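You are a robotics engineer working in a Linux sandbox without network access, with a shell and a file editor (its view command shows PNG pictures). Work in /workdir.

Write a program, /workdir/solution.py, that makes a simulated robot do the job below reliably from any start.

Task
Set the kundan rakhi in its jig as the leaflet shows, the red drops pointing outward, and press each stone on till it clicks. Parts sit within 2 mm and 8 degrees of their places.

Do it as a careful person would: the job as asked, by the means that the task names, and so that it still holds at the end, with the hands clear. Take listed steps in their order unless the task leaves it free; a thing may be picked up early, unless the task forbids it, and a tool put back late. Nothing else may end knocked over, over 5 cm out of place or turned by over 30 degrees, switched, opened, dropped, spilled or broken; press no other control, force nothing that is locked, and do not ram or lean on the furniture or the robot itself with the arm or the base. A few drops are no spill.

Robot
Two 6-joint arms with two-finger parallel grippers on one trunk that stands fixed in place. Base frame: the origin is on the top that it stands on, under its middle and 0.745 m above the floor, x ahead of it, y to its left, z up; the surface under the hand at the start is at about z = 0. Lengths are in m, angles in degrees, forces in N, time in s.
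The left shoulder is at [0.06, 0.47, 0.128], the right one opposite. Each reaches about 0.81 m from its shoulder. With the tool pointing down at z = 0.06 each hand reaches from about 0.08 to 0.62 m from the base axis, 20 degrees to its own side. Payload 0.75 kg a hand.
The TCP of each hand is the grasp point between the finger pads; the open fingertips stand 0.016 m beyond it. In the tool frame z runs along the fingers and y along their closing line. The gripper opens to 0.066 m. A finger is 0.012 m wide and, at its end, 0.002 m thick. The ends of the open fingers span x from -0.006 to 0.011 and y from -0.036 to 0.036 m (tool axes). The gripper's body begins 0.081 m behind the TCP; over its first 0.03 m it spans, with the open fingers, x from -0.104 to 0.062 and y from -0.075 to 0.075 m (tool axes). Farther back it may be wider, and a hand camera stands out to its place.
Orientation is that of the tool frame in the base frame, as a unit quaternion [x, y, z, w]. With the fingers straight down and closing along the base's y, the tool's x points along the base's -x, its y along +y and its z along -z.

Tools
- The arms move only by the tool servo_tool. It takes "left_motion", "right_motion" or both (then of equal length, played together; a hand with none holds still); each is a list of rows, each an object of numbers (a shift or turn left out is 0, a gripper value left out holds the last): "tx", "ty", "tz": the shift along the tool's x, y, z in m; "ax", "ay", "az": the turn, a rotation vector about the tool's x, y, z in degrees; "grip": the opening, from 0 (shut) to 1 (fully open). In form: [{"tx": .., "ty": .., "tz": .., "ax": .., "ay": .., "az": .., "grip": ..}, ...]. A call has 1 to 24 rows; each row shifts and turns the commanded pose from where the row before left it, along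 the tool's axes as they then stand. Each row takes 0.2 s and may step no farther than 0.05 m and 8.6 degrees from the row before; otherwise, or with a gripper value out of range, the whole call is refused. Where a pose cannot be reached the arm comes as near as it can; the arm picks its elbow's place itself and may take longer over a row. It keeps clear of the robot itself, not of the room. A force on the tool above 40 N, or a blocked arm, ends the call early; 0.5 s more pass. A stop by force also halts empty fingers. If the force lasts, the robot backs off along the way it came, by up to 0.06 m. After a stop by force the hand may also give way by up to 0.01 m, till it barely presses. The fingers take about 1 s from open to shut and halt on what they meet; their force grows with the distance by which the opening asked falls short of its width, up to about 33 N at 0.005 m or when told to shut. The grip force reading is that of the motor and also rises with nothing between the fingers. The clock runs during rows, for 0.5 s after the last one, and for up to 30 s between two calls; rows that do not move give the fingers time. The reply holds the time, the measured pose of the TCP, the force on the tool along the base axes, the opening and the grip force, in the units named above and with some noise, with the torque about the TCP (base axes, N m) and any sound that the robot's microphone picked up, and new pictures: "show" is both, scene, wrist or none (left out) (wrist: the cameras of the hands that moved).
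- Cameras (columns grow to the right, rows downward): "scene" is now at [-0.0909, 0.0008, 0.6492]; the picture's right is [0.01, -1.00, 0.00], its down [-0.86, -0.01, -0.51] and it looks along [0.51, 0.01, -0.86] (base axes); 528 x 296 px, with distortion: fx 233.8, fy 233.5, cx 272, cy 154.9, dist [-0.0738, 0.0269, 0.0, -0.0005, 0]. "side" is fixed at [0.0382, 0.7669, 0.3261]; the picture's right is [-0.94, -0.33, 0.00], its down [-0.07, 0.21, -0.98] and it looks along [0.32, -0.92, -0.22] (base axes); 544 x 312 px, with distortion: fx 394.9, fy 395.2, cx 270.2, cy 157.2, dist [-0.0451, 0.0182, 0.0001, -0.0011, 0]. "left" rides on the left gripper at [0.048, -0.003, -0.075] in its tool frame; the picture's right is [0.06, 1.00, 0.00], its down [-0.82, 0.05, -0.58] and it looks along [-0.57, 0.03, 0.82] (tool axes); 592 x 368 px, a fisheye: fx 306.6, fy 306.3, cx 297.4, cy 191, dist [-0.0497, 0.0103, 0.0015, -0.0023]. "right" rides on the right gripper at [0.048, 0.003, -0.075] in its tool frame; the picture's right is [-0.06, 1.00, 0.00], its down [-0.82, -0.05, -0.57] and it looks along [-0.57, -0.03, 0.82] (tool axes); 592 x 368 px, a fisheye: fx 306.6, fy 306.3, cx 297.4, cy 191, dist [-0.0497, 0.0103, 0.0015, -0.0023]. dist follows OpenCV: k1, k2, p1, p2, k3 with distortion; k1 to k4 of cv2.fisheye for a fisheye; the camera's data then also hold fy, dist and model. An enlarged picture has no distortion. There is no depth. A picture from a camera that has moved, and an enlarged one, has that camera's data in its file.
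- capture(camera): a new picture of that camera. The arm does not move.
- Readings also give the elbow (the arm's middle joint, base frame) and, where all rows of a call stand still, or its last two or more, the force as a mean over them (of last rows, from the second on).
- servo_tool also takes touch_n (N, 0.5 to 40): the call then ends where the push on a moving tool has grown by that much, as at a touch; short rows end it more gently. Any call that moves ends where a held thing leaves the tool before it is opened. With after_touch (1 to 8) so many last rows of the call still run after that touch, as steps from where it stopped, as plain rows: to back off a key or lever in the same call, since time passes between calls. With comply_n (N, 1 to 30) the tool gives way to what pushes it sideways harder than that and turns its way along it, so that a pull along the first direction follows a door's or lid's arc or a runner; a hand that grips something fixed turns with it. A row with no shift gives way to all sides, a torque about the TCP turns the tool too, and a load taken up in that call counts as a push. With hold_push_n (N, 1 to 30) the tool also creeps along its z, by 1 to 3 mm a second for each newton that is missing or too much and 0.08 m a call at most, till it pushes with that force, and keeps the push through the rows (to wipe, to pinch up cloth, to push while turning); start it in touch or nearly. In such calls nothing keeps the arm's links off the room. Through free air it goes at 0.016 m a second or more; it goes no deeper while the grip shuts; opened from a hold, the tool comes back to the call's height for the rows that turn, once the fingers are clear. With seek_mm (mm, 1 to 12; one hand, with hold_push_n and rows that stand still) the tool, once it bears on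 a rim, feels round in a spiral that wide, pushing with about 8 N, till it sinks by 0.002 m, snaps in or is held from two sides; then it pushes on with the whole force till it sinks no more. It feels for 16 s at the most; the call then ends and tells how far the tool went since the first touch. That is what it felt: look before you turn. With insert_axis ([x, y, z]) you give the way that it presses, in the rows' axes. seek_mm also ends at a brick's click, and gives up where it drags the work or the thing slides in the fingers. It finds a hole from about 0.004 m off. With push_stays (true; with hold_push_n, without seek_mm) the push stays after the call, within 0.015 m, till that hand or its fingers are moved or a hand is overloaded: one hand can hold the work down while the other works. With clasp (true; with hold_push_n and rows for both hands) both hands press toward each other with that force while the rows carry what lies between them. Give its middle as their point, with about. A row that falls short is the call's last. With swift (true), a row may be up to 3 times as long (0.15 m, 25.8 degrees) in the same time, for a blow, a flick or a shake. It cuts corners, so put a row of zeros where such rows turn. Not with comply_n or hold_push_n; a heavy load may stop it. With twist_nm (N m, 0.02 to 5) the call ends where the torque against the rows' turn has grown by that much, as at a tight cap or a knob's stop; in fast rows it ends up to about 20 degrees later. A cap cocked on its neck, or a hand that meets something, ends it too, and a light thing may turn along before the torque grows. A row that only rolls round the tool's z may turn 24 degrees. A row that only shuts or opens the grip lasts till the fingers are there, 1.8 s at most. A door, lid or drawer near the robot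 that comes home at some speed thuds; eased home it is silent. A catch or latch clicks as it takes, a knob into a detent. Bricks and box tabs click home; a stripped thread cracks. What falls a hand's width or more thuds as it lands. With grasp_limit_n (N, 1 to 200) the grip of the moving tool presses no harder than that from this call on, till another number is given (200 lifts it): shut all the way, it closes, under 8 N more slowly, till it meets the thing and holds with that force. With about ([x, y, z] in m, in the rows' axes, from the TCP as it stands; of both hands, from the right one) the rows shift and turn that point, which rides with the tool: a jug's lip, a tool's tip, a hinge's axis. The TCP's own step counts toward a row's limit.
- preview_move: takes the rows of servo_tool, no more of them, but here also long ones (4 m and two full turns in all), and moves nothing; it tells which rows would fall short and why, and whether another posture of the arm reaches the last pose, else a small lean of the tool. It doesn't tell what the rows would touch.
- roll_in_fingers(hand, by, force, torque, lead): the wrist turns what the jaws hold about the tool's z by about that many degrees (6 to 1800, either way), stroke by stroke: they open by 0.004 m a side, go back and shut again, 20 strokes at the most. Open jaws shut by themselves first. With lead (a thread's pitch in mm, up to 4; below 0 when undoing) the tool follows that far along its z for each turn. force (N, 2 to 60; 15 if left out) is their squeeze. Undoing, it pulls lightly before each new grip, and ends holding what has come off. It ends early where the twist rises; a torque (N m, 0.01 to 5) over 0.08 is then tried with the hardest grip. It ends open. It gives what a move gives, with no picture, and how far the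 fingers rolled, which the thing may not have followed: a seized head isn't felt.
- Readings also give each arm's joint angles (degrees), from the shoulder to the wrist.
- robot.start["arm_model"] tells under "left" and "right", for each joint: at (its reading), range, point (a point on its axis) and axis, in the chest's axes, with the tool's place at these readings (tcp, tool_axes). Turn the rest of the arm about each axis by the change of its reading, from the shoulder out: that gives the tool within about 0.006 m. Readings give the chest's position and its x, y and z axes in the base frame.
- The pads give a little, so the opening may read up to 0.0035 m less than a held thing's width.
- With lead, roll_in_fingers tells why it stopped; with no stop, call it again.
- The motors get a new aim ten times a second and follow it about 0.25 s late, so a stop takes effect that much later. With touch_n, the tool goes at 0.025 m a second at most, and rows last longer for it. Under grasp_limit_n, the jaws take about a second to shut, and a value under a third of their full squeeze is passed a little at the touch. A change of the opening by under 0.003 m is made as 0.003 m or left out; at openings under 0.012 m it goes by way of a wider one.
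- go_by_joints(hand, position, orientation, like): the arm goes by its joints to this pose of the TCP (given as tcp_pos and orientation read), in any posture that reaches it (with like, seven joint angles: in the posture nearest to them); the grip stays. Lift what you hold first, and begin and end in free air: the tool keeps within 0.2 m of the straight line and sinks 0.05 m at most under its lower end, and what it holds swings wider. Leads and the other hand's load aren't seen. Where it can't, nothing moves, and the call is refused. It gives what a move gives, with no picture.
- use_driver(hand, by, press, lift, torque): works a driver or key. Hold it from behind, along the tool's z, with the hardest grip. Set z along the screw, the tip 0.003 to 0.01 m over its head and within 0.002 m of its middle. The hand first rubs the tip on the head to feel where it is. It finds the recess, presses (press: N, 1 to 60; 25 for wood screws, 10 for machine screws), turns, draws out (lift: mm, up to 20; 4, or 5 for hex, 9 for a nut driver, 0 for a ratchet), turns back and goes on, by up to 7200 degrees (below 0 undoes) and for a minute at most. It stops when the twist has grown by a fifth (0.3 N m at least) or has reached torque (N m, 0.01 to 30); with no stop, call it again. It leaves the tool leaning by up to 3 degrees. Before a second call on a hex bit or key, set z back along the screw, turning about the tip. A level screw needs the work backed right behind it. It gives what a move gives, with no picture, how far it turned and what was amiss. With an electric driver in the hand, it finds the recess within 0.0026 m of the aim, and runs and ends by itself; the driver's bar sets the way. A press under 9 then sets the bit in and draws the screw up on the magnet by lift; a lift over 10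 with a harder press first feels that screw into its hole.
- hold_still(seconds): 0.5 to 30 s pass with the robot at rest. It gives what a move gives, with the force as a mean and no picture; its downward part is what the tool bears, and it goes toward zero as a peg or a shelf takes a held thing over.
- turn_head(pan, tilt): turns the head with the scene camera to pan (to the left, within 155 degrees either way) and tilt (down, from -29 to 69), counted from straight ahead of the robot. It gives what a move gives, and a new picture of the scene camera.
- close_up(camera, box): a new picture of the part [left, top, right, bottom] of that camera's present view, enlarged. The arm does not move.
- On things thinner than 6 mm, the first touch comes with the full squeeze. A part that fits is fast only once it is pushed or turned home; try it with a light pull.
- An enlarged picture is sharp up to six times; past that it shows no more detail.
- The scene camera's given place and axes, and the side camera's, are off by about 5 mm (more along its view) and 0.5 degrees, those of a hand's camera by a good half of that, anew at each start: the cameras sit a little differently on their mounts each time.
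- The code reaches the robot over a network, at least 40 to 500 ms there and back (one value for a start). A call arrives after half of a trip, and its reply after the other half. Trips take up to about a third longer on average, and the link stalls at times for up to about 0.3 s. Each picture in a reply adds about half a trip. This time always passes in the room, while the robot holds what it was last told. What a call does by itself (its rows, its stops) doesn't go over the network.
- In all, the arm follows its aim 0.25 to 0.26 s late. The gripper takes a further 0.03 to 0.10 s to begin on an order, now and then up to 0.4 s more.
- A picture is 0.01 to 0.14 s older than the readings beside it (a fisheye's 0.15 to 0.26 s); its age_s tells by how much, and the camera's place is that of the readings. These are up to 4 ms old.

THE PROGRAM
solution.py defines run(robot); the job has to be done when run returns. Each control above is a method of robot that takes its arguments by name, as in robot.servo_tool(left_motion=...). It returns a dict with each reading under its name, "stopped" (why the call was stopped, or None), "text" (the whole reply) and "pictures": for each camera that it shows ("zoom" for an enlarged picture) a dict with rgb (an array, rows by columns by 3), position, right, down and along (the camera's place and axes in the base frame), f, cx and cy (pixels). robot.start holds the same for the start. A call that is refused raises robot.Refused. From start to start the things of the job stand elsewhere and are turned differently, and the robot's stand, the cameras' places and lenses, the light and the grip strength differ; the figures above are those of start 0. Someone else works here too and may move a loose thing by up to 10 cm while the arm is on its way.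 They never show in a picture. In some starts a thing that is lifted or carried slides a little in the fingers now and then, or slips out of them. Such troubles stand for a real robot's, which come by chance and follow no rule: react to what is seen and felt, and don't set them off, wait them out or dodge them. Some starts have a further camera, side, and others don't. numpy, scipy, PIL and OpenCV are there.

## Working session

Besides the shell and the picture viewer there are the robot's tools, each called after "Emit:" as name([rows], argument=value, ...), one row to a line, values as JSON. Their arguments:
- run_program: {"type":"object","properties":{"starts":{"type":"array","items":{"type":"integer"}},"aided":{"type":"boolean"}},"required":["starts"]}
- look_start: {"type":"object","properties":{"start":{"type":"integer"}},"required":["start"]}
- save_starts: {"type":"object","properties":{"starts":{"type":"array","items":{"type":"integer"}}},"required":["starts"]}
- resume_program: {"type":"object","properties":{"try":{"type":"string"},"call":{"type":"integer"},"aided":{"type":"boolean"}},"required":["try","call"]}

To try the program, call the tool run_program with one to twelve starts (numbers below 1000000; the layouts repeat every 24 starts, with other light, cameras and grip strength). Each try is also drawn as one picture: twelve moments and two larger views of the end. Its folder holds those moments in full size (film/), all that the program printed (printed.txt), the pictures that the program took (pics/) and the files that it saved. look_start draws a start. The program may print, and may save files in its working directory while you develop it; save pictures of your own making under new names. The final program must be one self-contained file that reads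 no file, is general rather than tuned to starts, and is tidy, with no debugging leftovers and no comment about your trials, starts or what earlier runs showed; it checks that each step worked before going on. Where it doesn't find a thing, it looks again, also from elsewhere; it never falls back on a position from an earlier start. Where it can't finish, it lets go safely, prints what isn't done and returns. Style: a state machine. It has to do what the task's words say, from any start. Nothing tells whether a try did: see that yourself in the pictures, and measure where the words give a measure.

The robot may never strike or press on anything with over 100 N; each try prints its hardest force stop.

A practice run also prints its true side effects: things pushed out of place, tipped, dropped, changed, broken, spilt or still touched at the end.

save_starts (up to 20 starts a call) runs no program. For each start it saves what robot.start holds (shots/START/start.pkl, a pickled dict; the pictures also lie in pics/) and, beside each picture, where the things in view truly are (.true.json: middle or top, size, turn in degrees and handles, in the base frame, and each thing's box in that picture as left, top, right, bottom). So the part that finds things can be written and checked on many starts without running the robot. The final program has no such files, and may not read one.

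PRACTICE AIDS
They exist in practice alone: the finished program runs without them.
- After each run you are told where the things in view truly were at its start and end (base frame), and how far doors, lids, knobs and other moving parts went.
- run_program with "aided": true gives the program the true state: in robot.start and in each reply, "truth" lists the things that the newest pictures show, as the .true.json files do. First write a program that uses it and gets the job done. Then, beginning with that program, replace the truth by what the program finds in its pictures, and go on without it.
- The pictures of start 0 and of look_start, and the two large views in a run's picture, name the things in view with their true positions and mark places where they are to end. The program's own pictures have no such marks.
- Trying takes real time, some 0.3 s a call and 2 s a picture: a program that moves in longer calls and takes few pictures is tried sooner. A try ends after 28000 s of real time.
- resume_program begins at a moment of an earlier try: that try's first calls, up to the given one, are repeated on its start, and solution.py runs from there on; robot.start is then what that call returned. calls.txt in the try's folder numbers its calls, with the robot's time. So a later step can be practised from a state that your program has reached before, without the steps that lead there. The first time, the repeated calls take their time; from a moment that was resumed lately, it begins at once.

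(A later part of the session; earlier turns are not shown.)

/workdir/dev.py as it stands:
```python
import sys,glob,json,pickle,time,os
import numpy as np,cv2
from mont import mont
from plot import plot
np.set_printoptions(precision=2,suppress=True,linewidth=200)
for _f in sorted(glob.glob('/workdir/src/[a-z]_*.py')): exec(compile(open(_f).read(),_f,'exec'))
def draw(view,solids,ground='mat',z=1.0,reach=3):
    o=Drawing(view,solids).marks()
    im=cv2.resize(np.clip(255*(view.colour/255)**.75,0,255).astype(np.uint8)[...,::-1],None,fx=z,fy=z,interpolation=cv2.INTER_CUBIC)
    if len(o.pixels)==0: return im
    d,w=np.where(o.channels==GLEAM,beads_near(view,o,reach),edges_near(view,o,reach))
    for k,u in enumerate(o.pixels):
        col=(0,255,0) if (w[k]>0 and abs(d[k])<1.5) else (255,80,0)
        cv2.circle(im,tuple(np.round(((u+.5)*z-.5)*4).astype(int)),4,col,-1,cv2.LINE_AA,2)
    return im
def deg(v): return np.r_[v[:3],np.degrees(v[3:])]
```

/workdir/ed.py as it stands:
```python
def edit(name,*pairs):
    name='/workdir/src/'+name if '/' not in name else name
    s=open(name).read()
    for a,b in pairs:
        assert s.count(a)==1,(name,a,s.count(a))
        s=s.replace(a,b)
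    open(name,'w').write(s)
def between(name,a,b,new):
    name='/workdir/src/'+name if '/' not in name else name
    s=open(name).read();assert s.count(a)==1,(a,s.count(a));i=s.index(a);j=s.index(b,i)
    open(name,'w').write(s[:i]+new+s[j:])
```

```bash
cd /workdir && cat src/a_geometry.py src/b_shapes.py; cat topple.py show.py x16.py; ls runs | tail -20
```

```text
"""Sets the kundan rakhi in its jig, part by part in the leaflet's order.

Lengths are in millimetres; poses are 4 x 4 matrices. Every position comes from
fitting a model of the thing to an enlarged picture of a hand camera.
"""
from dataclasses import dataclass, replace
from functools import cached_property
from itertools import product

import cv2
import numpy as np
from scipy.spatial import KDTree
from scipy.spatial.transform import Rotation

DEGREE = np.pi / 180


# ------------------------------------------------------------------ geometry

def pose(rotation=np.eye(3), at=(0, 0, 0)):
    matrix = np.eye(4)
    matrix[:3, :3] = rotation
    matrix[:3, 3] = at
    return matrix


def shift(x=0.0, y=0.0, z=0.0):
    return pose(at=(x, y, z))


def motion(vector):
    """The pose for three shifts and a rotation vector."""
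    return pose(cv2.Rodrigues(np.array(vector[3:], float))[0], vector[:3])


def vector_of(matrix):
    return np.r_[matrix[:3, 3], Rotation.from_matrix(matrix[:3, :3]).as_rotvec()]


def turn(x=0.0, y=0.0, z=0.0):
    """The pose for a rotation vector in degrees."""
    return motion([0, 0, 0, x * DEGREE, y * DEGREE, z * DEGREE])


def inverse(matrix):
    return pose(matrix[:3, :3].T, -matrix[:3, :3].T @ matrix[:3, 3])


def carry(matrix, points):
    return np.asarray(points, float) @ matrix[:3, :3].T + matrix[:3, 3]


def adjoint(matrix):
    """Carries a small motion from a frame into the frame in which its pose is given."""
    rotation = matrix[:3, :3]
    lever = np.cross(matrix[:3, 3], rotation.T).T
    return np.block([[rotation, lever], [np.zeros((3, 3)), rotation]])


def heading(matrix):
    return np.arctan2(matrix[1, 0] - matrix[0, 1], matrix[0, 0] + matrix[1, 1]) / DEGREE


def lean(matrix):
    return np.arccos(np.clip(matrix[2, 2], -1, 1)) / DEGREE


def is_toppled(matrix):
    return lean(matrix) > 60


def levelled(matrix):
    return shift(*matrix[:3, 3]) @ turn(z=heading(matrix))


def at_rest(matrix):
    """A measured pose, levelled unless it clearly leans."""
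    return matrix if lean(matrix) > 3.5 else levelled(matrix)


def spread(shifts, turns):
    """A covariance from three shifts (mm) and three turns (degrees)."""
    return np.diag(np.r_[np.ones(3) * shifts, np.ones(3) * turns * DEGREE] ** 2)


def wrapped(angle, period=360.0):
    return (angle + period / 2) % period - period / 2


DOWN = turn(y=180)


# -------------------------------------------------------------------- shapes

# What a surface looks like in any light: log(green / blue), log(red / green), log(brightness).
TONES = {
    "mat": (0, 0, 0), "table": (0, 0, 1), "finger": (0, 0, 0), "wood": (0.4, 0.3, 0.8),
    "gold": (0.85, 0.3, 0.5), "bead": (0.85, 0.3, 0.5), "felt": (-0.7, 1.5, 0.5), "red": (-0.2, 1.3, 0.3),
    "white": (0, 0, 1), "green": (0.7, -0.9, 0.3), "unknown": (np.nan,) * 3,
}


@dataclass
class Solid:
    """A convex piece; the outline of a traced one is looked for in pictures."""
    corners: np.ndarray
    surface: str
    top: float      # its height, any lean aside: what is higher hides what is lower
    traced: bool = True


def moved(solids, matrix):
    return [Solid(carry(matrix, s.corners), s.surface, s.top + matrix[2, 3], s.traced) for s in solids]


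def untraced(solids):
    return [Solid(s.corners, s.surface, s.top, False) for s in solids]


def circle(radius, count=32):
    angles = np.arange(count) * 2 * np.pi / count
    return radius * np.c_[np.cos(angles), np.sin(angles)]


def square(half):
    return half * np.array([[1.0, 1], [-1, 1], [-1, -1], [1, -1]])


def pear(radius, tip):
    start = np.arccos(radius / tip)
    angles = np.linspace(start, 2 * np.pi - start, 24)
    return np.vstack([radius * np.c_[np.cos(angles), np.sin(angles)], [tip, 0]])


def loft(surface, *layers, at=(0, 0), traced=True):
    """The solid spanned by outlines at given heights."""
    corners = np.vstack([np.c_[outline + at, np.full(len(outline), height)] for outline, height in layers])
    return Solid(corners, surface, corners[:, 2].max(), traced)


def row_of_gems(half, count):
    side = np.c_[np.full(count - 1, half), np.linspace(-half, half, count)[:-1], np.zeros(count - 1)]
    return np.vstack([carry(turn(z=90 * k), side)[:, :2] for k in range(4)])


def frame_shape(outer, inner, height):
    bar = np.array([[outer, outer], [outer, -outer], [inner, inner], [inner, -inner]])
    return [solid for k in range(4)
            for solid in moved([loft("gold", (bar, 0), (bar, height))], turn(z=90 * k))]


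def gem_border(outer, inner, height, row, count, radius, girdle, top, surface):
    gem = circle(radius, 8)
    return frame_shape(outer, inner, height) + [
        loft(surface, (gem, height), (gem, girdle), (0.55 * gem, top), at=at) for at in row_of_gems(row, count)]


def chain_border():
    ball = [(circle(0.85 * np.cos(rise), 10), 3.94 + 0.85 * np.sin(rise)) for rise in (-0.3, 0.2, 0.7, 1.2)]
    rows = np.vstack([row_of_gems(16.45, 17), row_of_gems(14.55, 16)])
    return frame_shape(17.28, 13.57, 3.69) + [loft("bead", *ball, at=at) for at in rows]


def stone_shape(cup, gem, surface):
    return [loft("gold", (cup, 0), (cup, 5.6)), loft(surface, (gem, 5.93), (gem, 6.25), (0.52 * gem, STONE_TOP))]


def finger_shape(width):
    """Both fingers in the tool frame."""
    tip = product((8.74, -1.17), (0, 1.13), [15.9])
    root = product((20.0, -19.8), (5.2, 26.0), [-40])
    corners = np.array([*tip, *root]) + [0, width / 2, 0]
    return [Solid(corners * [1, side, 1], "finger", 40) for side in (1, -1)]


FINGERTIP = np.array([3.8, 0, 15.9])
FELT_HEIGHT = 27.0
STEP = 3.2
STEP_HALVES = (16.5, 12.2, 7.9)
STUD_HEIGHT = 3.3
POST_TOP = 13.3
STUD_RADII = {"drop": 28.25, "green": 37.25}
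DISC_RADIUS = 42.85
STONE_TOP = 8.2
FLANKS = (60, -60)      # the ways that a drop's straight sides face


def backing_shape():
    """The backing in its jig; z is 0 on the felt, x runs through a green stone's stud."""
    def stud(at, foot):
        return loft("gold", (circle(1.9, 16), foot), (circle(1.9, 16), foot + STUD_HEIGHT - 0.7),
                    (circle(1.3, 16), foot + STUD_HEIGHT), at=at)

    diamond = turn(z=45)
    disc = circle(DISC_RADIUS, 96)
    solids = [loft("wood", (circle(50, 48), -3), traced=False), loft("felt", (disc, 0), (disc, -2.6))]
    for k in range(4):
        lug = square(1) * [2.5, 10.5] + [45.3, 0]
        tie = square(1) * [6, 3] + [48, 0]
        solids += moved([loft("unknown", (lug, -3), (lug, 1), traced=False)], turn(z=45 + 90 * k))
        solids += moved([loft("unknown", (tie, -3), (tie, 0.5), traced=False)], turn(z=90 * k))
        solids += moved([stud((STUD_RADII["green"], 0), 0)], turn(z=90 * k))
        solids += moved([stud((STUD_RADII["drop"], 0), 0)], turn(z=45 + 90 * k))
    for level, half in enumerate(STEP_HALVES, 1):
        solids += moved([loft("felt", (square(half), level * STEP), traced=False)], diamond)
    post = loft("gold", (square(2.6), 3 * STEP), (square(2.6), POST_TOP - 0.6), (square(2), POST_TOP))
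    return solids + moved([post], diamond) + [stud((0, 0), POST_TOP)]


BACKING = backing_shape()


@dataclass(eq=False)
class Kind:
    """A kind of part. Its frame lies in its underside, on the axis of its hole."""
    name: str
    shape: list
    surface: str
    half: float
    period: float
    hover: float
    tips: tuple

    @property
    def is_stone(self):
        return self.name.endswith("stone")

    @property
    def radius(self):
        """That of a view that holds it."""
        return 1.5 * self.half + 3

    @property
    def loose(self):
        """The opening that lets it go without brushing its neighbours."""
        return 2 * self.half + (6 if self.is_stone else 3.6)

    @property
    def headings(self):
        """Turns that lie close enough together for a search."""
        return range(0, self.period, 15 if self.is_stone else 6)

    @property
    def rests(self):
        """How it may lie after a fall. A border may lean on something; a stone may lie on its face, crown or flank."""
        tilts = [(0, 0), (0, 180)] if self.is_stone else [(0, 0), *circle(15, 6), *circle(29, 10)]
        flanks = () if not self.is_stone else FLANKS if self.period == 360 else (0,)
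        return [*(turn(*tilt) @ turn(z=angle) for tilt, angle in product(tilts, self.headings)),
                *(turn(z=angle) @ turn(y=tilt) @ turn(z=flank)
                  for angle, tilt, flank in product(range(0, 360, 15), (90, 145), flanks))]


CRYSTAL = Kind("crystal border", gem_border(22.13, 17.88, 2.96, 20.02, 11, 1.7, 3.66, 5.27, "white"),
               "white", half=22.1, period=90, hover=5.5, tips=(11, 0, 1.0))
CHAIN = Kind("ball chain border", chain_border(), "gold", half=17.3, period=90, hover=5.5, tips=(0, 0, 1.1))
RUBY = Kind("ruby border", gem_border(12.98, 9.18, 3.14, 11.13, 7, 1.83, 3.46, 4.96, "red"),
            "red", half=13.0, period=90, hover=5.5, tips=(0, 0, 1.0))
TILE = Kind("centre tile", gem_border(8.65, 2.88, 4.04, 7.21, 8, 0.71, 4.37, 4.87, "red"),
            "gold", half=8.6, period=90, hover=8.5, tips=(0, 0, 1.2))
WHITE = Kind("white stone", stone_shape(circle(5.22), circle(4.33, 8), "white"),
             "white", half=5.2, period=45, hover=5.5, tips=(0, 0, 3.0))
DROP = Kind("red drop stone", stone_shape(pear(5.2, 10.42), pear(4.27, 8.41), "red"),
            "red", half=5.2, period=360, hover=6.5, tips=(2, 0, 3.0))
GREEN = Kind("green stone", stone_shape(circle(5.22), circle(4.33, 8), "green"),
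             "green", half=5.2, period=45, hover=6.5, tips=(0, 0, 3.0))

# The leaflet: each part with its place on the backing.
LEAFLET = [
    *((kind, shift(z=level * STEP) @ turn(z=45)) for level, kind in enumerate((CRYSTAL, CHAIN, RUBY, TILE))),
    (WHITE, shift(z=POST_TOP)),
    *((DROP, turn(z=angle) @ shift(STUD_RADII["drop"])) for angle in (45, -45, 135, -135)),
    *((GREEN, turn(z=angle) @ shift(STUD_RADII["green"])) for angle in (0, 90, -90, 180)),
]
KINDS = dict(crystal=CRYSTAL, chain=CHAIN, ruby=RUBY, tile=TILE, white=WHITE, drop=DROP, green=GREEN)  #D


def _topple():
    original, init, search = Job.bring, Job.__init__, Job.search
    def __init__(job, robot):
        init(job, robot); job.begin(8); job.rng = np.random.default_rng(int(abs(sum(robot.start['left_tcp_pos'])) * 1e4)); job.drops = {}
    def built(job): return [solid for kind, seat in LEAFLET[8:job.step] for solid in moved(kind.shape, seat)]
    def bring(job):
        arm, kind = job.arm, job.kind
        n = job.drops[job.step] = job.drops.get(job.step, 0) + 1
        if job.rolls or n > 3: return original(job)
        job.robot.say('FAULT'); job.setbacks = 0; job.failed = []
        arm.go(shift(z=12) @ arm.tool)
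        home = job.place_of(job.picks[-1], arm)
        way = (home - job.backing)[:2, 3]
        for _ in range(200):
            at = job.backing[:2, 3] + way / np.hypot(*way) * job.rng.uniform(55, min(130, max(np.hypot(*way), 60)))
            goal = shift(*at, FELT_HEIGHT + TRAVEL_HEIGHT) @ turn(z=job.rng.uniform(-180, 180)) @ turn(y=job.rng.choice([-1, 1]) * job.rng.uniform(25, 45)) @ DOWN @ shift(*-FINGERTIP)
            if strain(arm, goal, job.backing) < 2: break
        arm.go(raised(arm.tool), goal)
        arm.grip(2 * kind.half + 4); arm.grip(0)
        raise Setback('dropped')
    def logged(job):
        n = len(job.robot.log)
        try: return search(job)
        finally:
            for l in job.robot.log[n:]:
                if l[0] == 'close_up':
                    job.robot.say('TRUTH', [(t['name'][:4], t['centre'], t.get('tilt', 0)) for t in l[2].get('truth') or [] if 'stone' in t['name'] and (t['centre'][2] < 0.021 or t.get('tilt', 0) > 5)]); break
    Job.bring, Job.__init__, Job.built, Job.search, Job.review = bring, __init__, built, logged, Job.finish
    logged.__name__ = 'search'
_topple()
import sys,re
# compact: one line per roll / take / setback with the truth before it
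for run in sys.argv[1:]:
    print('==',run); truth=''; out=[]
    for l in open(f'runs/{run}/notes.txt'):
        if 'TRUTH' in l: truth=' '.join(f"{a}({float(x)*1000:.0f},{float(y)*1000:.0f}){t}" for a,x,y,t in re.findall(r"\('(\w)\w+', \[(\S+), (\S+), \S+\], (\d+)\)",l))
        elif 'stroke' in l: print('   ',l.split()[0],'stroke',l.split('stroke')[1].strip(),'|',truth); truth=''
        elif 'SETBACK' in l: print(l.split()[0],l.split('SETBACK')[1].strip()[:60],'|',truth); truth=''
        elif 'fallen' in l: print('   ',l.split()[0],'take',l.split('lean')[1].strip(),'|',truth); truth=''
from dev import *
import io,re
class U(pickle.Unpickler):
    def persistent_load(s,n): return None if n=='robot' else globals()[n]
for run in sys.argv[1:]:
    log=pickle.load(open(f'runs/{run}/log.pkl','rb'));keep=pickle.load(open(f'runs/{run}/keep.pkl','rb'));S=pickle.load(open(f'runs/{run}/states.pkl','rb'))
    for (c,name,b),(c2,_,_) in zip(S,S[1:]):
        if name!='roll': continue
        job=Job.__new__(Job); job.__dict__.update(U(io.BytesIO(b)).load()); a=job.arm
        ks=[k for k in keep if c<=k['call']<=c2]
        if len(ks)<2: continue
        P=ks[-1]['pose']; corners=np.vstack([s.corners for s in moved(job.kind.shape,P)]); mid=carry(P,(0,0,4.1))
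        tips=[];T=[]
        for i in range(c+1,c2+1):
            if log[i][0]=='servo_tool': a.take(log[i][2]); tips.append(carry(a.tool,FINGERTIP)); T.append(i)
        d=(tips[-1]-tips[-2])*[1,1,0]; 
        if np.linalg.norm(d)<6: continue
        y=a.tool[:3,1]*[1,1,0]; d=y*np.sign(y@d)/np.linalg.norm(y); n=np.cross([0,0,1],d); rear=((corners-mid)@d).min()
        rel=lambda p:np.array([(p-mid)@d-rear,(p-mid)@n,p[2]-corners[:,2].min()])
        def tr(i,near):
            L=[t for t in log[i][2].get('truth') or [] if 'stone' in t['name'] and t['centre'][2]<0.02]
            return min(L,key=lambda t:np.linalg.norm(np.array(t['centre'][:2])*1000-near[:2]),default=None)
        t0=tr(ks[-1]['call'],mid); t1=None
        for i in range(c2,c2+8):
            if log[i][0]=='close_up': t1=tr(i,np.array(t0['centre'])*1000); break
        mv=(np.array(t1['centre'])-t0['centre'])*1000 if t1 else np.zeros(3)
        print(run[-1],c2,job.kind.name[:3],f"{t0.get('tilt',0):3d}->{t1 and t1.get('tilt',0):3d} sup {ks[0]['support']:.2f} {ks[-1]['support']:.2f} z.d {P[:3,2]@d:+.1f} floor {corners[:,2].min()-job.backing[2,3]:.1f}",np.round(rel(tips[-2]),1),np.round(rel(tips[-1]),1),f"moved {mv@d:.0f} {mv@n:.0f}")
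039_start500
039_start513
039_start526
039_start539
039_start552
039_start565
039_start578
039_start591
039_start604
039_start617
039_start630
039_start643
040_start513
040_start539
041_start1
041_start2
042_start656
042_start669
043_start3
043_start4
```

```bash
cd /workdir && cat src/c_vision.py src/e_survey.py
```

```text
# -------------------------------------------------------------------- vision

# The channels of a view in which a mark can show.
YELLOW, RED, LIGHT, YELLOW_OR_GLARE, GLEAM = range(5)


class View:
    """An enlarged picture of something at about a given distance, with the pose of its camera."""

    def __init__(self, picture, distance=100.0):
        self.focal, self.distance = picture["f"], distance
        self.centre = np.array([picture["cx"], picture["cy"]])
        self.size = np.array(picture["rgb"].shape[1::-1])
        self.camera = camera_pose(picture)
        self.colour = cv2.GaussianBlur(picture["rgb"].astype(np.float32), (0, 0), 1.0)
        red, green, blue = np.log(self.colour + 10).transpose(2, 0, 1)
        self.glare = np.clip((self.colour.min(2) - 150) / 90, 0, 1)
        self.tone = np.dstack([green - blue, red - green, (red + green + blue) / 3, green - blue + 0.85 * self.glare])

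    def project(self, points):
        """Pixels of points in the base frame."""
        seen = carry(inverse(self.camera), points)
        return seen[..., :2] / np.maximum(seen[..., 2:], 5) * self.focal + self.centre

    def on_level(self, pixel, height):
        """The point at a given height that a pixel shows."""
        ray = self.camera[:3, :3] @ np.r_[(pixel - self.centre) / self.focal, 1]
        return self.camera[:3, 3] + ray * (height - self.camera[2, 3]) / ray[2]

    def pixels_per_mm(self, point):
        return self.focal / carry(inverse(self.camera), point)[2]

    @cached_property
    def gleam(self):
        """How much each pixel looks like the middle of a bead, which is brighter than all around it."""
        blur = 0.4 * self.focal / self.distance
        light = cv2.GaussianBlur(np.log(self.colour[..., :2].sum(2) + 20), (0, 0), blur)
        xx, xy, yy = (cv2.Sobel(light, -1, 2 - dy, dy, scale=blur ** 2 / 2) for dy in range(3))
        return -(xx + yy) / 2 - np.hypot((xx - yy) / 2, xy)

    @cached_property
    def beads(self):
        """The pixels at which the gleam has a peak."""
        least = np.maximum(cv2.dilate(self.gleam, np.ones((5, 5))), min(self.gleam.max(), 0.05))
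        return KDTree(np.argwhere(self.gleam >= least)[:, ::-1])

    @cached_property
    def slopes(self):
        """Gradients of the tones, and the gleam, at half size, by channel and direction."""
        small = cv2.pyrDown(self.tone)
        return np.array([[cv2.Sobel(small[..., k], -1, dx, 1 - dx, scale=1 / 8) for dx in (1, 0)]
                         for k in range(GLEAM)] + [[cv2.pyrDown(self.gleam)] * 2])

    def ignore(self, corners):
        """Keeps searches off a solid."""
        hull = cv2.convexHull(np.round(self.project(corners) / 2).astype(np.int32))
        mask = cv2.fillConvexPoly(np.zeros(self.slopes.shape[2:], np.uint8), hull, 1)
        self.slopes[..., cv2.dilate(mask, np.ones((7, 7))) > 0] = 0

    def backdrop(self, solids):
        """Solids that look the same in this view, but lie behind everything else."""
        return [Solid(2 * solid.corners - self.camera[:3, 3], solid.surface, solid.top - 100) for solid in solids]

    def hues_on(self, place, outline, height):
        pixels = self.project(carry(place, np.c_[outline, np.full(len(outline), height)]))
        x, y = np.clip(np.round(pixels), 0, self.size - 1).astype(int).T
        return self.tone[y, x, :2]

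    def has_colours(self, kind, place):
        """Tells a stone from those of other colours, and a border from its bare stand, which has its outline."""
        if kind.is_stone:
            own, height = ("gold", 1.5) if is_toppled(place) else (kind.surface, 7)
            hue = np.median(self.hues_on(place, circle(2.8), height), 0)
            return own == min((own, "white", "red", "green"), key=lambda gem: np.linalg.norm(hue - TONES[gem][:2]))
        in_hole = np.median(self.hues_on(place, circle(0.15 * kind.half), 3), 0)
        return np.median(np.hypot(*(self.hues_on(place, row_of_gems(0.88 * kind.half, 16), 3.5) - in_hole).T)) > 0.14


def camera_pose(picture):
    axes = np.array([picture["right"], picture["down"], picture["along"]]).T
    return pose(Rotation.from_matrix(axes).as_matrix(), np.array(picture["position"]) * 1000)


def box_around(lens, camera, point, radius):
    """The part of a camera's picture that holds what lies within a radius of a point."""
    seen = carry(inverse(camera), point)
    angle = np.arctan2(np.hypot(*seen[:2]), seen[2])
    spot = angle if lens.get("model") == "fisheye" else np.tan(min(angle, 1.1))
    spot *= 1 + np.dot(lens.get("dist", [0, 0])[:2], spot ** np.array([2, 4]))
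    middle = [lens["cx"], lens["cy"]] + lens["f"] * spot * seen[:2] / np.hypot(*seen[:2])
    size = np.array(lens["rgb"].shape[1::-1])
    half = int(np.clip(lens["f"] * np.arctan2(radius, np.linalg.norm(seen)), 40, size.min() / 2))
    middle = np.clip(np.round(middle), half, size - half).astype(int)
    return np.r_[middle - half, middle + half].tolist()


@dataclass
class Marks:
    """Visible points of solids, each with a direction and the change that is expected along it."""
    points: np.ndarray
    pixels: np.ndarray
    normals: np.ndarray
    channels: np.ndarray
    contrasts: np.ndarray


class Drawing:
    """Solids as a view would show them, the higher ones drawn over the lower."""

    def __init__(self, view, solids):
        self.view = view
        self.solids = sorted(solids, key=lambda solid: solid.top)
        self.labels = np.zeros(view.size[::-1], np.int32)
        self.felt_heights = np.full(view.size[::-1], -1000, np.float32)
        self.outlines, self.beads = [np.zeros((0, 6))], [np.zeros((0, 6))]     # label, point, normal
        ends = np.cumsum([len(solid.corners) for solid in self.solids])
        projected = np.split(view.project(np.vstack([solid.corners for solid in self.solids])), ends)
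        for label, (solid, pixels) in enumerate(zip(self.solids, projected), 1):
            if (pixels.max(0) > 0).all() and (pixels.min(0) < view.size).all():
                self.draw(label, solid, pixels)

    def draw(self, label, solid, pixels):
        hull = cv2.convexHull(pixels.astype(np.float32), returnPoints=False)[:, 0]
        polygon = np.round(pixels[hull] * 16).astype(np.int32)
        cv2.fillConvexPoly(self.labels, polygon, label, cv2.LINE_8, 4)
        if solid.surface == "felt":
            cv2.fillConvexPoly(self.felt_heights, polygon, solid.corners[:, 2].min(), cv2.LINE_8, 4)
        if not solid.traced:
            return
        after = np.roll(hull, -1)
        sides = pixels[after] - pixels[hull]
        lengths = np.hypot(*sides.T)
        ends = np.r_[0, np.cumsum(lengths)]
        count = max(6, int(ends[-1] / 4))
        along = (np.arange(count) + 0.5) * ends[-1] / count
        side = np.searchsorted(ends, along) - 1
        share = ((along - ends[side]) / lengths[side])[:, None]
        points = solid.corners[hull[side]] * (1 - share) + solid.corners[after[side]] * share
        self.outlines.append(np.c_[np.full(count, label), points, sides[side, ::-1] * [1, -1] / lengths[side, None]])
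        if solid.surface == "bead":
            self.beads += [np.r_[label, solid.corners.mean(0), normal] for normal in np.eye(2)]

    def at(self, image, pixels):
        x, y = np.clip(np.round(pixels), 0, self.view.size - 1).astype(int).T
        return image[y, x]

    def unpack(self, samples):
        samples = np.vstack(samples)
        return samples[:, 0].astype(int), samples[:, 1:4], self.view.project(samples[:, 1:4]), samples[:, 4:]

    def edge_marks(self):
        label, points, pixels, normals = self.unpack(self.outlines)
        tones = np.array([TONES["mat"]] + [TONES[solid.surface] for solid in self.solids])
        deep, within, beyond, far = (self.at(self.labels, pixels + normals * step) for step in (-3.5, -2, 2, 3.5))
        change = tones[beyond] - tones[label]
        channels = np.where(abs(change[:, YELLOW]) >= 0.3, YELLOW, np.where(abs(change[:, RED]) >= 0.6, RED, LIGHT))
        contrasts = change[np.arange(len(change)), channels]
        keep = (within == label) & (beyond < label) & (self.at(self.felt_heights, pixels) < points[:, 2] + 1.5)
        keep &= (tones[deep] == tones[label]).all(1) & (tones[far] == tones[beyond]).all(1) & (abs(contrasts) > 0.2)

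        # Gold that glares is as white as a crystal: it tells no edge against one, and counts as gold against the rest.
        by_white = (tones[[label, beyond]] == TONES["white"]).all(2).any(0)
        keep &= ~by_white | (channels != YELLOW) | (self.at(self.view.glare, pixels + 2.5 * normals) == 0)
        channels[(channels == YELLOW) & ~by_white] = YELLOW_OR_GLARE
        return keep, points, pixels, normals, channels, contrasts

    def bead_marks(self):
        label, points, pixels, normals = self.unpack(self.beads)
        keep = self.at(self.labels, pixels) == label
        return keep, points, pixels, normals, np.full(len(label), GLEAM), np.ones(len(label))

    def marks(self):
        keep, points, pixels, *rest = map(np.concatenate, zip(self.edge_marks(), self.bead_marks()))
        keep &= ((pixels > 6) & (pixels < self.view.size - 7)).all(1)
        return Marks(*(values[keep] for values in (points, pixels, *rest)))


def marks_of(view, shape, place, around):
    """The marks of a shape among other solids. Seen from below, its lower solids hide the higher."""
    solids = moved(shape, place)
    if carry(inverse(place), view.camera[:3, 3])[2] < 0:
        solids.reverse()
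        solids = [replace(solid, top=solids[0].top) for solid in solids]
    return Drawing(view, solids + untraced(around)).marks()


def profiles(image, pixels, normals, steps):
    """The image along each normal."""
    tangents = normals[:, ::-1] * [1, -1]
    total = 0
    for aside in (-1, 1):
        at = ((pixels + aside * tangents)[:, None] + normals[:, None] * steps[:, None]).astype(np.float32)
        total = total + cv2.remap(image, at[..., 0], at[..., 1], cv2.INTER_LINEAR,
                                  borderMode=cv2.BORDER_REPLICATE)
    return total / 2


def peak_of(slope, weight):
    """Place and height of the best peak in each row, counted from the row's middle."""
    rows = np.arange(len(slope))
    inner = slope[:, 1:-1]
    merit = np.where((inner >= slope[:, :-2]) & (inner > slope[:, 2:]), weight, 0)
    best = merit.argmax(1) + 1
    before, top, after = slope[rows, best - 1], slope[rows, best], slope[rows, best + 1]
    nudge = np.clip(0.5 * (before - after) / np.minimum(before - 2 * top + after, -1e-9), -0.5, 0.5)
    return best + nudge - (slope.shape[1] - 1) / 2, np.where(merit.max(1) > 0, top, 0)


def beads_near(view, marks, reach):
    """How far the nearest bead lies from each mark, in pixels, and whether it is within reach."""
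    distances, nearest = view.beads.query(marks.pixels)
    return ((view.beads.data[nearest] - marks.pixels) * marks.normals).sum(1), distances < reach + 1


def edges_near(view, marks, reach):
    """How far an edge lies from each mark, in pixels, and how clear it is."""
    rows = np.arange(len(marks.pixels))
    steps = np.arange(-reach - 2.0, reach + 3)
    tone = profiles(view.tone, marks.pixels, marks.normals, steps)[rows, :, marks.channels % GLEAM]
    slope = (tone[:, 2:] - tone[:, :-2]) / 2 / marks.contrasts[:, None]
    nearness = np.exp(-0.5 * (steps[2:-2] / reach) ** 2)
    gaps, strength = peak_of(slope, np.minimum(slope[:, 1:-1], 0.25) * nearness)

    # Tones shift an edge toward its darker side; the colours themselves place it truly.
    colour = profiles(view.colour, marks.pixels + marks.normals * gaps[:, None],
                      marks.normals, np.arange(-4.0, 5))
    inside, outside = colour[:, 0], colour[:, -1]
    outer = outside / np.maximum(np.linalg.norm(outside, axis=1, keepdims=True), 1e-6)
    own = inside - outer * (inside * outer).sum(1, keepdims=True)
    by_brightness = (marks.channels == LIGHT) | (marks.channels == YELLOW_OR_GLARE) & (inside.min(1) > 170)
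    own = np.where(by_brightness[:, None], inside - outside, own)
    amount = np.einsum("nsc,nc->ns", colour, own)
    slope = amount[:, :-2] - amount[:, 2:]
    nudge, height = peak_of(slope, slope[:, 1:-1])
    clear = np.where((strength > 0.05) & (height > 0), np.minimum(strength / 0.15, 1), 0)
    return gaps + np.where(clear > 0, nudge, 0), clear


def best_shift(view, marks, reach):
    """The shift in pixels, up to reach, that lays the marks best on edges, and its merit."""
    half = int(reach / 2) + 1
    if len(marks.pixels) < 12:
        return np.zeros(2), 0.0
    slopes = np.pad(view.slopes, [(0, 0), (0, 0), (half, half), (half, half)])
    chosen = np.arange(0, len(marks.pixels), max(1, len(marks.pixels) // 150))
    merit = 0
    for k in chosen:
        x, y = np.round(marks.pixels[k] / 2).astype(int)
        window = slopes[marks.channels[k], :, y:y + 2 * half + 1, x:x + 2 * half + 1]
        normal = (marks.normals[k] / marks.contrasts[k]).astype(np.float32)
        merit = merit + np.clip(window[0] * normal[0] + window[1] * normal[1], -0.1, 0.2)
    _, best, _, at = cv2.minMaxLoc(merit)
    return 2.0 * (np.array(at) - half), best / len(chosen) / 0.2


@dataclass
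class Fit:
    pose: np.ndarray
    information: np.ndarray
    support: float      # the share of the marks that the picture bears out
    edges: int          # their number

    @property
    def merit(self):
        return self.edges * self.support


EDGE_NOISE = 1.5
FAINT_SUPPORT, FAIR_SUPPORT, GOOD_SUPPORT, CLEAR_SUPPORT = 0.25, 0.38, 0.5, 0.66


def fit_shape(view, shape, guess, covariance, around=(), start=None, reaches=(8, 5, 3, 3)):
    """The pose at which a shape's outline lies on the picture's edges, given a guess and its covariance."""
    place = guess if start is None else start
    prior = np.linalg.inv(covariance)
    for reach in reaches:
        marks = marks_of(view, shape, place, around)
        if len(marks.pixels) < 12:
            return Fit(place, np.zeros((6, 6)), 0.0, 0)
        gaps, clear = edges_near(view, marks, reach)
        if GLEAM in marks.channels:
            gaps, clear = np.where(marks.channels == GLEAM, beads_near(view, marks, reach), (gaps, clear))
        goals = marks.pixels + marks.normals * gaps[:, None]
        points = carry(inverse(place), marks.points)
        for round_ in range(4):
            relative = inverse(view.camera) @ place
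            seen = carry(relative, points)
            flat = seen[:, :2] / seen[:, 2:]
            misses = ((flat * view.focal + view.centre - goals) * marks.normals).sum(1)
            pull = np.c_[marks.normals, -(flat * marks.normals).sum(1)] * view.focal / seen[:, 2:]
            pull = pull @ relative[:3, :3]
            jacobian = np.c_[pull, np.cross(points, pull)]
            scale = max(1.0, reach / (2 + round_))
            weights = clear / (1 + (misses / scale) ** 2) ** 2 / EDGE_NOISE ** 2
            information = jacobian.T @ (jacobian * weights[:, None])
            gradient = jacobian.T @ (weights * misses) + prior @ vector_of(inverse(guess) @ place)
            place = place @ motion(-np.linalg.solve(information + prior, gradient))
    on_edge = (clear > 0) & (abs(misses) < 1.5)
    return Fit(place, information, on_edge.mean(), on_edge.sum())


def trials_of(view, shape, guess, reach, turns, rises, around):
    """The guess with each of some turns and rises, shifted within reach (mm) to where it matches; the best first."""
    middle = guess[:3, 3]
    pixel, trials = view.project(middle), []
    for turned, rise in product(turns, rises):
        trial = pose((guess @ turned)[:3, :3], view.on_level(pixel, middle[2] + rise))
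        step, merit = best_shift(view, marks_of(view, shape, trial, around), reach * view.pixels_per_mm(middle))
        trials.append((merit, pose(trial[:3, :3], view.on_level(pixel + step, trial[2, 3]))))
    return [trial for _, trial in sorted(trials, key=lambda trial: -trial[0])]


def find_shape(view, shape, guess, covariance, reach, headings=(0,), rises=(0,), around=()):
    """As fit_shape, after a search near the guess.
    A turn that hides part of the outline may seem to fit well, so it has to beat the unturned shape."""
    best, *others = trials_of(view, shape, guess, reach, [turn(z=angle) for angle in headings], rises, around)
    unturned = next(trial for trial in (best, *others) if np.allclose(trial[:3, :3], guess[:3, :3]))
    fit = max((fit_shape(view, shape, guess, covariance, around, start)
               for start in ([best] if best is unturned else [best, unturned])), key=lambda fit: fit.merit)
    if fit.support > CLEAR_SUPPORT or not any(solid.surface == "bead" and solid.traced for solid in shape):
        return fit

    # Against the light, beads do not stand out from the gold between them.
    plain = [replace(solid, surface="gold") for solid in shape]
    return max(fit, find_shape(view, plain, guess, covariance, reach, headings, rises, around),
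               key=lambda fit: fit.support)


def fallen_poses(view, kind, point, reach, around):
    """How a part might lie within reach of a point, the likeliest first."""
    return trials_of(view, kind.shape, shift(*point), reach, kind.rests, (-10, 0, 10), around)


def fit_fallen(view, kind, trial, around):
    """As fit_shape, from a rough pose of a fallen part."""
    for step in (6, 3):
        nudges = [turn(x, y, z / 2) for x, y, z in product((-step, 0, step), repeat=3)
                  if x == y == 0 or not kind.is_stone]
        trial = trials_of(view, kind.shape, trial, 3, nudges, (-0.7 * step, 0, 0.7 * step), around)[0]
    return fit_shape(view, kind.shape, trial, spread(4, 6), around)


def find_fallen(view, kind, point, around, behind):
    """The fit of a part that has fallen close to a point, or None.
    A toppled stone shows little but gold, so it has to stand out all round."""
    trials = fallen_poses(view, kind, point, 12, around)
    for toppled, count, backdrop, least in ((False, 3, behind, GOOD_SUPPORT), (True, 8, [], CLEAR_SUPPORT)):
        likeliest = [trial for trial in trials if is_toppled(trial) == toppled][:count]
        fit = max((fit_fallen(view, kind, trial, [*around, *view.backdrop(backdrop)]) for trial in likeliest),
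                  key=lambda fit: fit.merit, default=None)
        if fit and fit.support > least and view.has_colours(kind, fit.pose):
            return fit
    return None


# --------------------------------------------------------------------- survey

# The share of a thing's patch that its telling surface takes at the least.
SHARES = {"wood": 1.0, "gold": 0.45, "white": 0.15, "red": 0.15, "green": 0.15}


@dataclass(eq=False)
class Patch:
    """Something that stands out from its ground, as seen from straight above."""
    middle: np.ndarray
    width: float
    shares: dict
    ground: str

    @property
    def has_gem(self):
        return any(self.shares[gem] > SHARES[gem] for gem in ("red", "green"))

    def doubt(self, width, surface):
        """How unlike it is to a thing of a given width and surface that lies on the mat."""
        colour = 3 * max(1 - self.shares[surface] / SHARES[surface], 0)
        foreign = 3 * min(max(self.shares[gem] / SHARES[gem] for gem in {"red", "green"} - {surface}), 1)
        size = (self.width - width - 3) / (1.5 + 0.04 * width)
        return colour ** 2 + foreign ** 2 + size ** 2 + 6 * (self.ground != "mat")


def chart_of(views, middle, reach, step):
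    """A level around a point: its points, and their tones against those of the mat."""
    across = np.arange(-reach, reach, step)
    points = np.dstack([*np.meshgrid(across, across), np.zeros((len(across),) * 2)]) + middle
    tones, margins = np.zeros(points.shape, np.float32), np.zeros(points.shape[:2])
    for view in views:
        pixels = view.project(points).astype(np.float32)
        margin = np.minimum(pixels, view.size - 1 - pixels).min(2)
        better = margin > margins
        tones[better] = cv2.remap(view.tone, pixels, None, cv2.INTER_LINEAR)[better, :3]
        margins[better] = margin[better]
    seen = tones[margins > 0]
    tones -= np.median(seen[seen[:, 2] < np.percentile(seen[:, 2], 20)], 0)
    tones[margins <= 0] = TONES["table"]
    return points, tones


def patches_on(views, middle, reach, step):
    """What stands out within reach of a point, taken to lie at that point's height."""
    def worked(image, operation, diameter):
        return cv2.morphologyEx(image, operation, cv2.getStructuringElement(cv2.MORPH_ELLIPSE, (diameter,) * 2))

    points, tones = chart_of(views, middle, reach, step)
    light = tones[..., 2].copy()
    tones[..., 2] -= worked(worked(light, cv2.MORPH_CLOSE, 15 // step), cv2.MORPH_OPEN, 75 // step)
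    marked = np.uint8((np.hypot(tones[..., 0], tones[..., 1]) > 0.27) | (tones[..., 2] > 0.5))
    marked = worked(marked, cv2.MORPH_CLOSE, 3)
    _, holes, sizes, _ = cv2.connectedComponentsWithStats(1 - marked, connectivity=4)
    marked[sizes[holes, cv2.CC_STAT_AREA] < (40 / step) ** 2] = 1
    count, labels = cv2.connectedComponents(worked(marked, cv2.MORPH_OPEN, 9))
    depth = cv2.distanceTransform(marked, cv2.DIST_L2, 5)
    surfaces = np.array([TONES[surface] / np.linalg.norm(TONES[surface]) for surface in SHARES])
    patches = []
    for own in (labels == label for label in range(1, count)):
        width = (2 * depth[own].max() - 1) * step
        if np.ptp(points[own], axis=0).max() < 1.6 * width + 25:
            amounts = tones[own] @ surfaces.T
            shares = np.bincount(amounts.argmax(1), amounts.max(1) > 0.4, len(SHARES)) / own.sum()
            beside = (worked(np.uint8(own), cv2.MORPH_DILATE, 21 // step) > 0) & ~own
            patches.append(Patch(points[own].mean(0), width, dict(zip(SHARES, shares)),
                                 "table" if np.percentile(light[beside], 75) > 0.55 else "mat"))
    return patches
```

```bash
cd /workdir && python3 - <<'E'
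from ed import *
s=open('x16.py').read()
s=s.replace("        d=(tips[-1]-tips[-2])*[1,1,0]; \n","        if len(tips)<2: continue\n        d=(tips[-1]-tips[-2])*[1,1,0]\n")
open('x16.py','w').write(s)
E
python3 show.py 043_start3 043_start4 | cut -c1-150 | head -120
```

```text
== 043_start3
[58 dropped | 
    [67 take 0 cost 0.8 clearance [2.9 2.9] tilt 4 | d(335,-8)0
[80 dropped | 
    [96 stroke [-0.62  0.39 -2.73] lean 145 tilt 0 | d(316,6)146
    [109 stroke [-1.23 -0.18 -2.32] lean 90 tilt 10 | d(306,5)90
    [126 stroke [-1.64  0.27 -0.37] lean 143 tilt 0 | d(303,0)180
    [147 stroke [1.   1.27 1.67] lean 146 tilt 10 | d(299,0)146
    [161 stroke [-0.01  0.53 -1.17] lean 144 tilt 10 | d(296,7)146
    [183 stroke [1.32 1.76 5.4 ] lean 91 tilt 0 | d(287,7)90
    [196 stroke [-1.05  1.36  1.31] lean 91 tilt 10 | d(286,9)90
[204 the red drop stone is not between the fingers | d(286,9)180
    [224 stroke [-0.85 -0.61 -1.07] lean 179 tilt 20 | d(286,9)180
    [238 stroke [-1.3  1.8  1.6] lean 89 tilt 10 | d(278,11)90
    [253 stroke [-0.95  2.44  3.46] lean 179 tilt 20 | d(279,10)180
    [268 stroke [-0.05  2.42  1.45] lean 90 tilt 20 | d(272,13)90
    [274 take 0 cost 1.1 clearance [2.9 2.9] tilt 4 | d(257,20)0
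[378 dropped | 
    [398 stroke [-3.64 -1.43 -3.41] lean 93 tilt 0 | r(295,-25)90
    [417 stroke [-3.05 -1.59  0.61] lean 180 tilt 0 | r(295,-23)180
    [429 stroke [-1.88 -2.71  4.34] lean 90 tilt 10 | r(287,-27)90
    [442 stroke [-0.55 -1.86  1.65] lean 90 tilt 20 | r(283,-30)90
    [454 stroke [ 0.67  0.04 -1.83] lean 180 tilt 0 | r(285,-28)180
    [470 stroke [ 0.36 -0.38  0.56] lean 90 tilt 0 | r(286,-20)90
    [483 stroke [-1.64  0.66 -2.71] lean 180 tilt 10 | r(287,-24)180
    [497 stroke [ 0.13  0.02 -2.08] lean 89 tilt 0 | r(285,-13)90
    [514 stroke [ 0.43  1.11 -0.72] lean 145 tilt 0 | r(286,-12)145
    [529 stroke [-1.06 -2.6   1.57] lean 180 tilt 0 | r(286,-9)180
    [543 stroke [ 0.4   0.41 -0.92] lean 180 tilt 0 | r(286,-9)180
    [557 stroke [ 1.64  1.02 -0.99] lean 145 tilt 10 | r(285,-3)145
    [570 stroke [-2.81 -0.08 -2.03] lean 91 tilt 10 | r(283,6)90
    [584 stroke [0.48 0.73 0.15] lean 145 tilt 10 | r(275,6)145
    [599 stroke [-0.49 -0.42  1.01] lean 174 tilt 20 | r(274,8)174
[606 the green stone cannot be rolled onto its base | r(274,9)171
[690 dropped | 
    [707 stroke [-1.28 -0.48 -0.55] lean 90 tilt 10 | r(308,-36)90 r(274,9)168
    [720 stroke [-0.63  1.99  1.61] lean 91 tilt 10 | r(300,-44)90 r(274,9)168
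    [739 stroke [-2.14  2.51  1.82] lean 162 tilt 0 | r(302,-42)180 r(274,9)168
    [751 stroke [-0.39  1.47  0.16] lean 145 tilt 0 | r(302,-33)145 r(274,9)168
    [764 stroke [0.15 2.02 1.38] lean 92 tilt 0 | r(304,-23)90 r(274,9)168
    [770 take 0 cost 6.1 clearance [2.59 2.59] tilt 16 | r(303,-8)0 r(274,9)168
[816 dropped | 
    [838 stroke [-2.55  3.17 -0.08] lean 144 tilt 10 | r(387,37)145 r(275,9)173
    [848 stroke [-0.89 -1.2  -5.4 ] lean 90 tilt 10 | r(373,40)90 r(275,9)173
    [865 stroke [ 0.57 -0.01 -1.53] lean 91 tilt 10 | r(360,39)90 r(275,9)173
    [879 stroke [-0.56  1.58 -0.43] lean 179 tilt 10 | r(361,40)180 r(275,9)173
    [900 stroke [-4.56 -4.99  1.58] lean 90 tilt 10 | r(367,48)90 r(275,9)173
    [918 stroke [-1.93  1.48  1.76] lean 90 tilt 10 | r(367,49)90 r(275,9)173
    [973 stroke [ 4.91 -2.77 -1.65] lean 91 tilt 10 | r(353,57)90 r(275,9)173
    [979 take 0 cost 33.8 clearance [-12.07 -10.69] tilt 16 | r(355,67)0 r(275,9)173
[999 something is in the hand's way | 
    [1005 take 0 cost 30.0 clearance [-11.23  -6.65] tilt 20 | r(355,67)0 r(275,9)173
[1007 the green stone is not between the fingers | 
    [1013 take 0 cost 34.2 clearance [-11.82 -11.82] tilt 12 | r(355,66)0 r(275,9)173
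[1023 something is in the hand's way | 
    [1029 take 0 cost 38.3 clearance [-12.26 -12.26] tilt 12 | r(355,66)0 r(275,9)173
[1041 something is in the hand's way | 
    [1047 take 0 cost 35.7 clearance [-7.35 -7.35] tilt 16 | r(355,66)0 r(275,9)173
[1049 the green stone is not between the fingers | 
    [1055 take 0 cost 40.4 clearance [-6.76 -6.76] tilt 16 | r(355,66)0 r(275,9)173
[1057 the green stone is not between the fingers | 
    [1063 take 0 cost 39.8 clearance [-12.6  -10.89] tilt 20 | r(355,66)0 r(275,9)173
[1091 the hand does not get to its place | 
    [1098 take 0 cost 38.0 clearance [-12.64 -11.6 ] tilt 12 | r(355,66)0 r(275,9)173
[1109 something is in the hand's way | 
    [1115 take 0 cost 40.5 clearance [-11.91 -11.91] tilt 12 | r(355,66)0 r(275,9)173
[1122 something is in the hand's way | 
    [1128 take 0 cost 42.1 clearance [-12.27  -9.62] tilt 32 | r(355,66)0 r(275,9)173
[1132 something is in the hand's way | 
    [1139 take 0 cost 44.8 clearance [-7.06 -7.06] tilt 16 | r(355,66)0 r(275,9)173
[1141 the green stone is not between the fingers | 
== 043_start4
[67 dropped | 
    [76 take 0 cost 1.3 clearance [3. 3.] tilt 0 | d(311,-184)0
[88 dropped | 
    [104 stroke [-0.17  0.35  2.6 ] lean 146 tilt 0 | d(315,-236)146
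    [116 stroke [0.58 0.28 2.35] lean 130 tilt 0 | d(311,-236)129
    [128 stroke [-0.01  0.47  2.46] lean 90 tilt 10 | d(309,-237)90
    [140 stroke [1.5  0.58 3.53] lean 179 tilt 0 | d(312,-235)180
    [152 stroke [1.48 1.17 2.24] lean 148 tilt 10 | d(314,-237)146
    [164 stroke [1.5  1.65 4.1 ] lean 91 tilt 10 | d(318,-241)90
    [176 stroke [ 1.19 -0.44  2.92] lean 179 tilt 10 | d(314,-238)180
    [188 stroke [ 0.88 -0.72  3.07] lean 144 tilt 10 | d(310,-239)146
    [200 stroke [ 0.77 -0.22  2.01] lean 90 tilt 0 | d(306,-240)90
    [212 stroke [0.26 0.98 2.73] lean 90 tilt 0 | d(302,-241)90
    [224 stroke [0.42 0.55 2.67] lean 179 tilt 10 | d(307,-240)180
    [243 stroke [-0.33  0.12  2.08] lean 146 tilt 20 | d(303,-241)146
    [256 stroke [1.14 0.27 2.86] lean 91 tilt 0 | d(298,-242)90
    [269 stroke [0.81 0.65 2.87] lean 90 tilt 0 | d(296,-242)90
    [281 stroke [0.63 0.88 1.99] lean 91 tilt 0 | d(294,-245)90
[286 the red drop stone cannot be rolled onto its base | d(293,-248)90
[353 dropped | 
    [369 stroke [0.96 1.42 2.91] lean 145 tilt 10 | d(293,-248)90 r(244,-196)145
    [389 stroke [1.85 1.33 4.12] lean 90 tilt 20 | d(293,-248)90 r(238,-193)90
    [408 stroke [0.03 0.9  2.44] lean 145 tilt 0 | d(293,-248)90 r(241,-194)144
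[446 something is in the hand's way | d(293,-248)90 r(237,-191)90
[497 something is in the hand's way | d(293,-248)90 r(237,-191)90
[534 something is in the hand's way | d(293,-248)90 r(237,-191)90
[588 something is in the hand's way | d(293,-248)90 r(237,-191)90
[630 something is in the hand's way | d(293,-248)90 r(237,-191)90
[679 something is in the hand's way | d(293,-248)90 r(237,-191)90
    [727 stroke [ 2.77 -1.85  2.67] lean 90 tilt 0 | d(293,-247)90 r(237,-191)90
    [740 stroke [1.93 1.72 3.49] lean 145 tilt 10 | d(293,-247)90 r(244,-194)144
    [754 stroke [2.33 1.28 4.  ] lean 145 tilt 20 | d(293,-247)90 r(250,-193)145
[764 something is in the hand's way | d(293,-247)90 r(251,-192)180
[774 something is in the hand's way | d(293,-247)90 r(251,-192)180
[785 something is in the hand's way | d(293,-247)90 r(251,-192)180
[791 the green stone cannot be rolled onto its base | d(293,-247)90 r(251,-192)180
[841 dropped | 
[855 something is in the hand's way | d(293,-247)90 r(251,-192)180 r(222,-223)0
[865 something is in the hand's way | d(293,-247)90 r(251,-192)180 r(222,-223)0
[876 something is in the hand's way | d(293,-247)90 r(251,-192)180 r(222,-223)0
    [895 stroke [1.37 0.27 3.8 ] lean 176 tilt 20 | d(293,-247)90 r(251,-192)180 r(222,-223)0
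[906 something is in the hand's way | d(293,-247)90 r(246,-192)144 r(222,-223)0
[916 something is in the hand's way | d(293,-247)90 r(246,-192)144 r(222,-223)0
[926 something is in the hand's way | d(293,-247)90 r(246,-192)144 r(222,-223)0
    [939 stroke [ 1.74 -0.34  3.62] lean 145 tilt 10 | d(293,-247)90 r(246,-192)144 r(222,-223)0
[949 something is in the hand's way | d(293,-247)90 r(241,-193)90 r(222,-223)0
    [955 take 0 cost 0.0 clearance [3. 3.] tilt 0 | d(293,-247)90 r(241,-193)90 r(222,-222)0
[996 dropped | 
```

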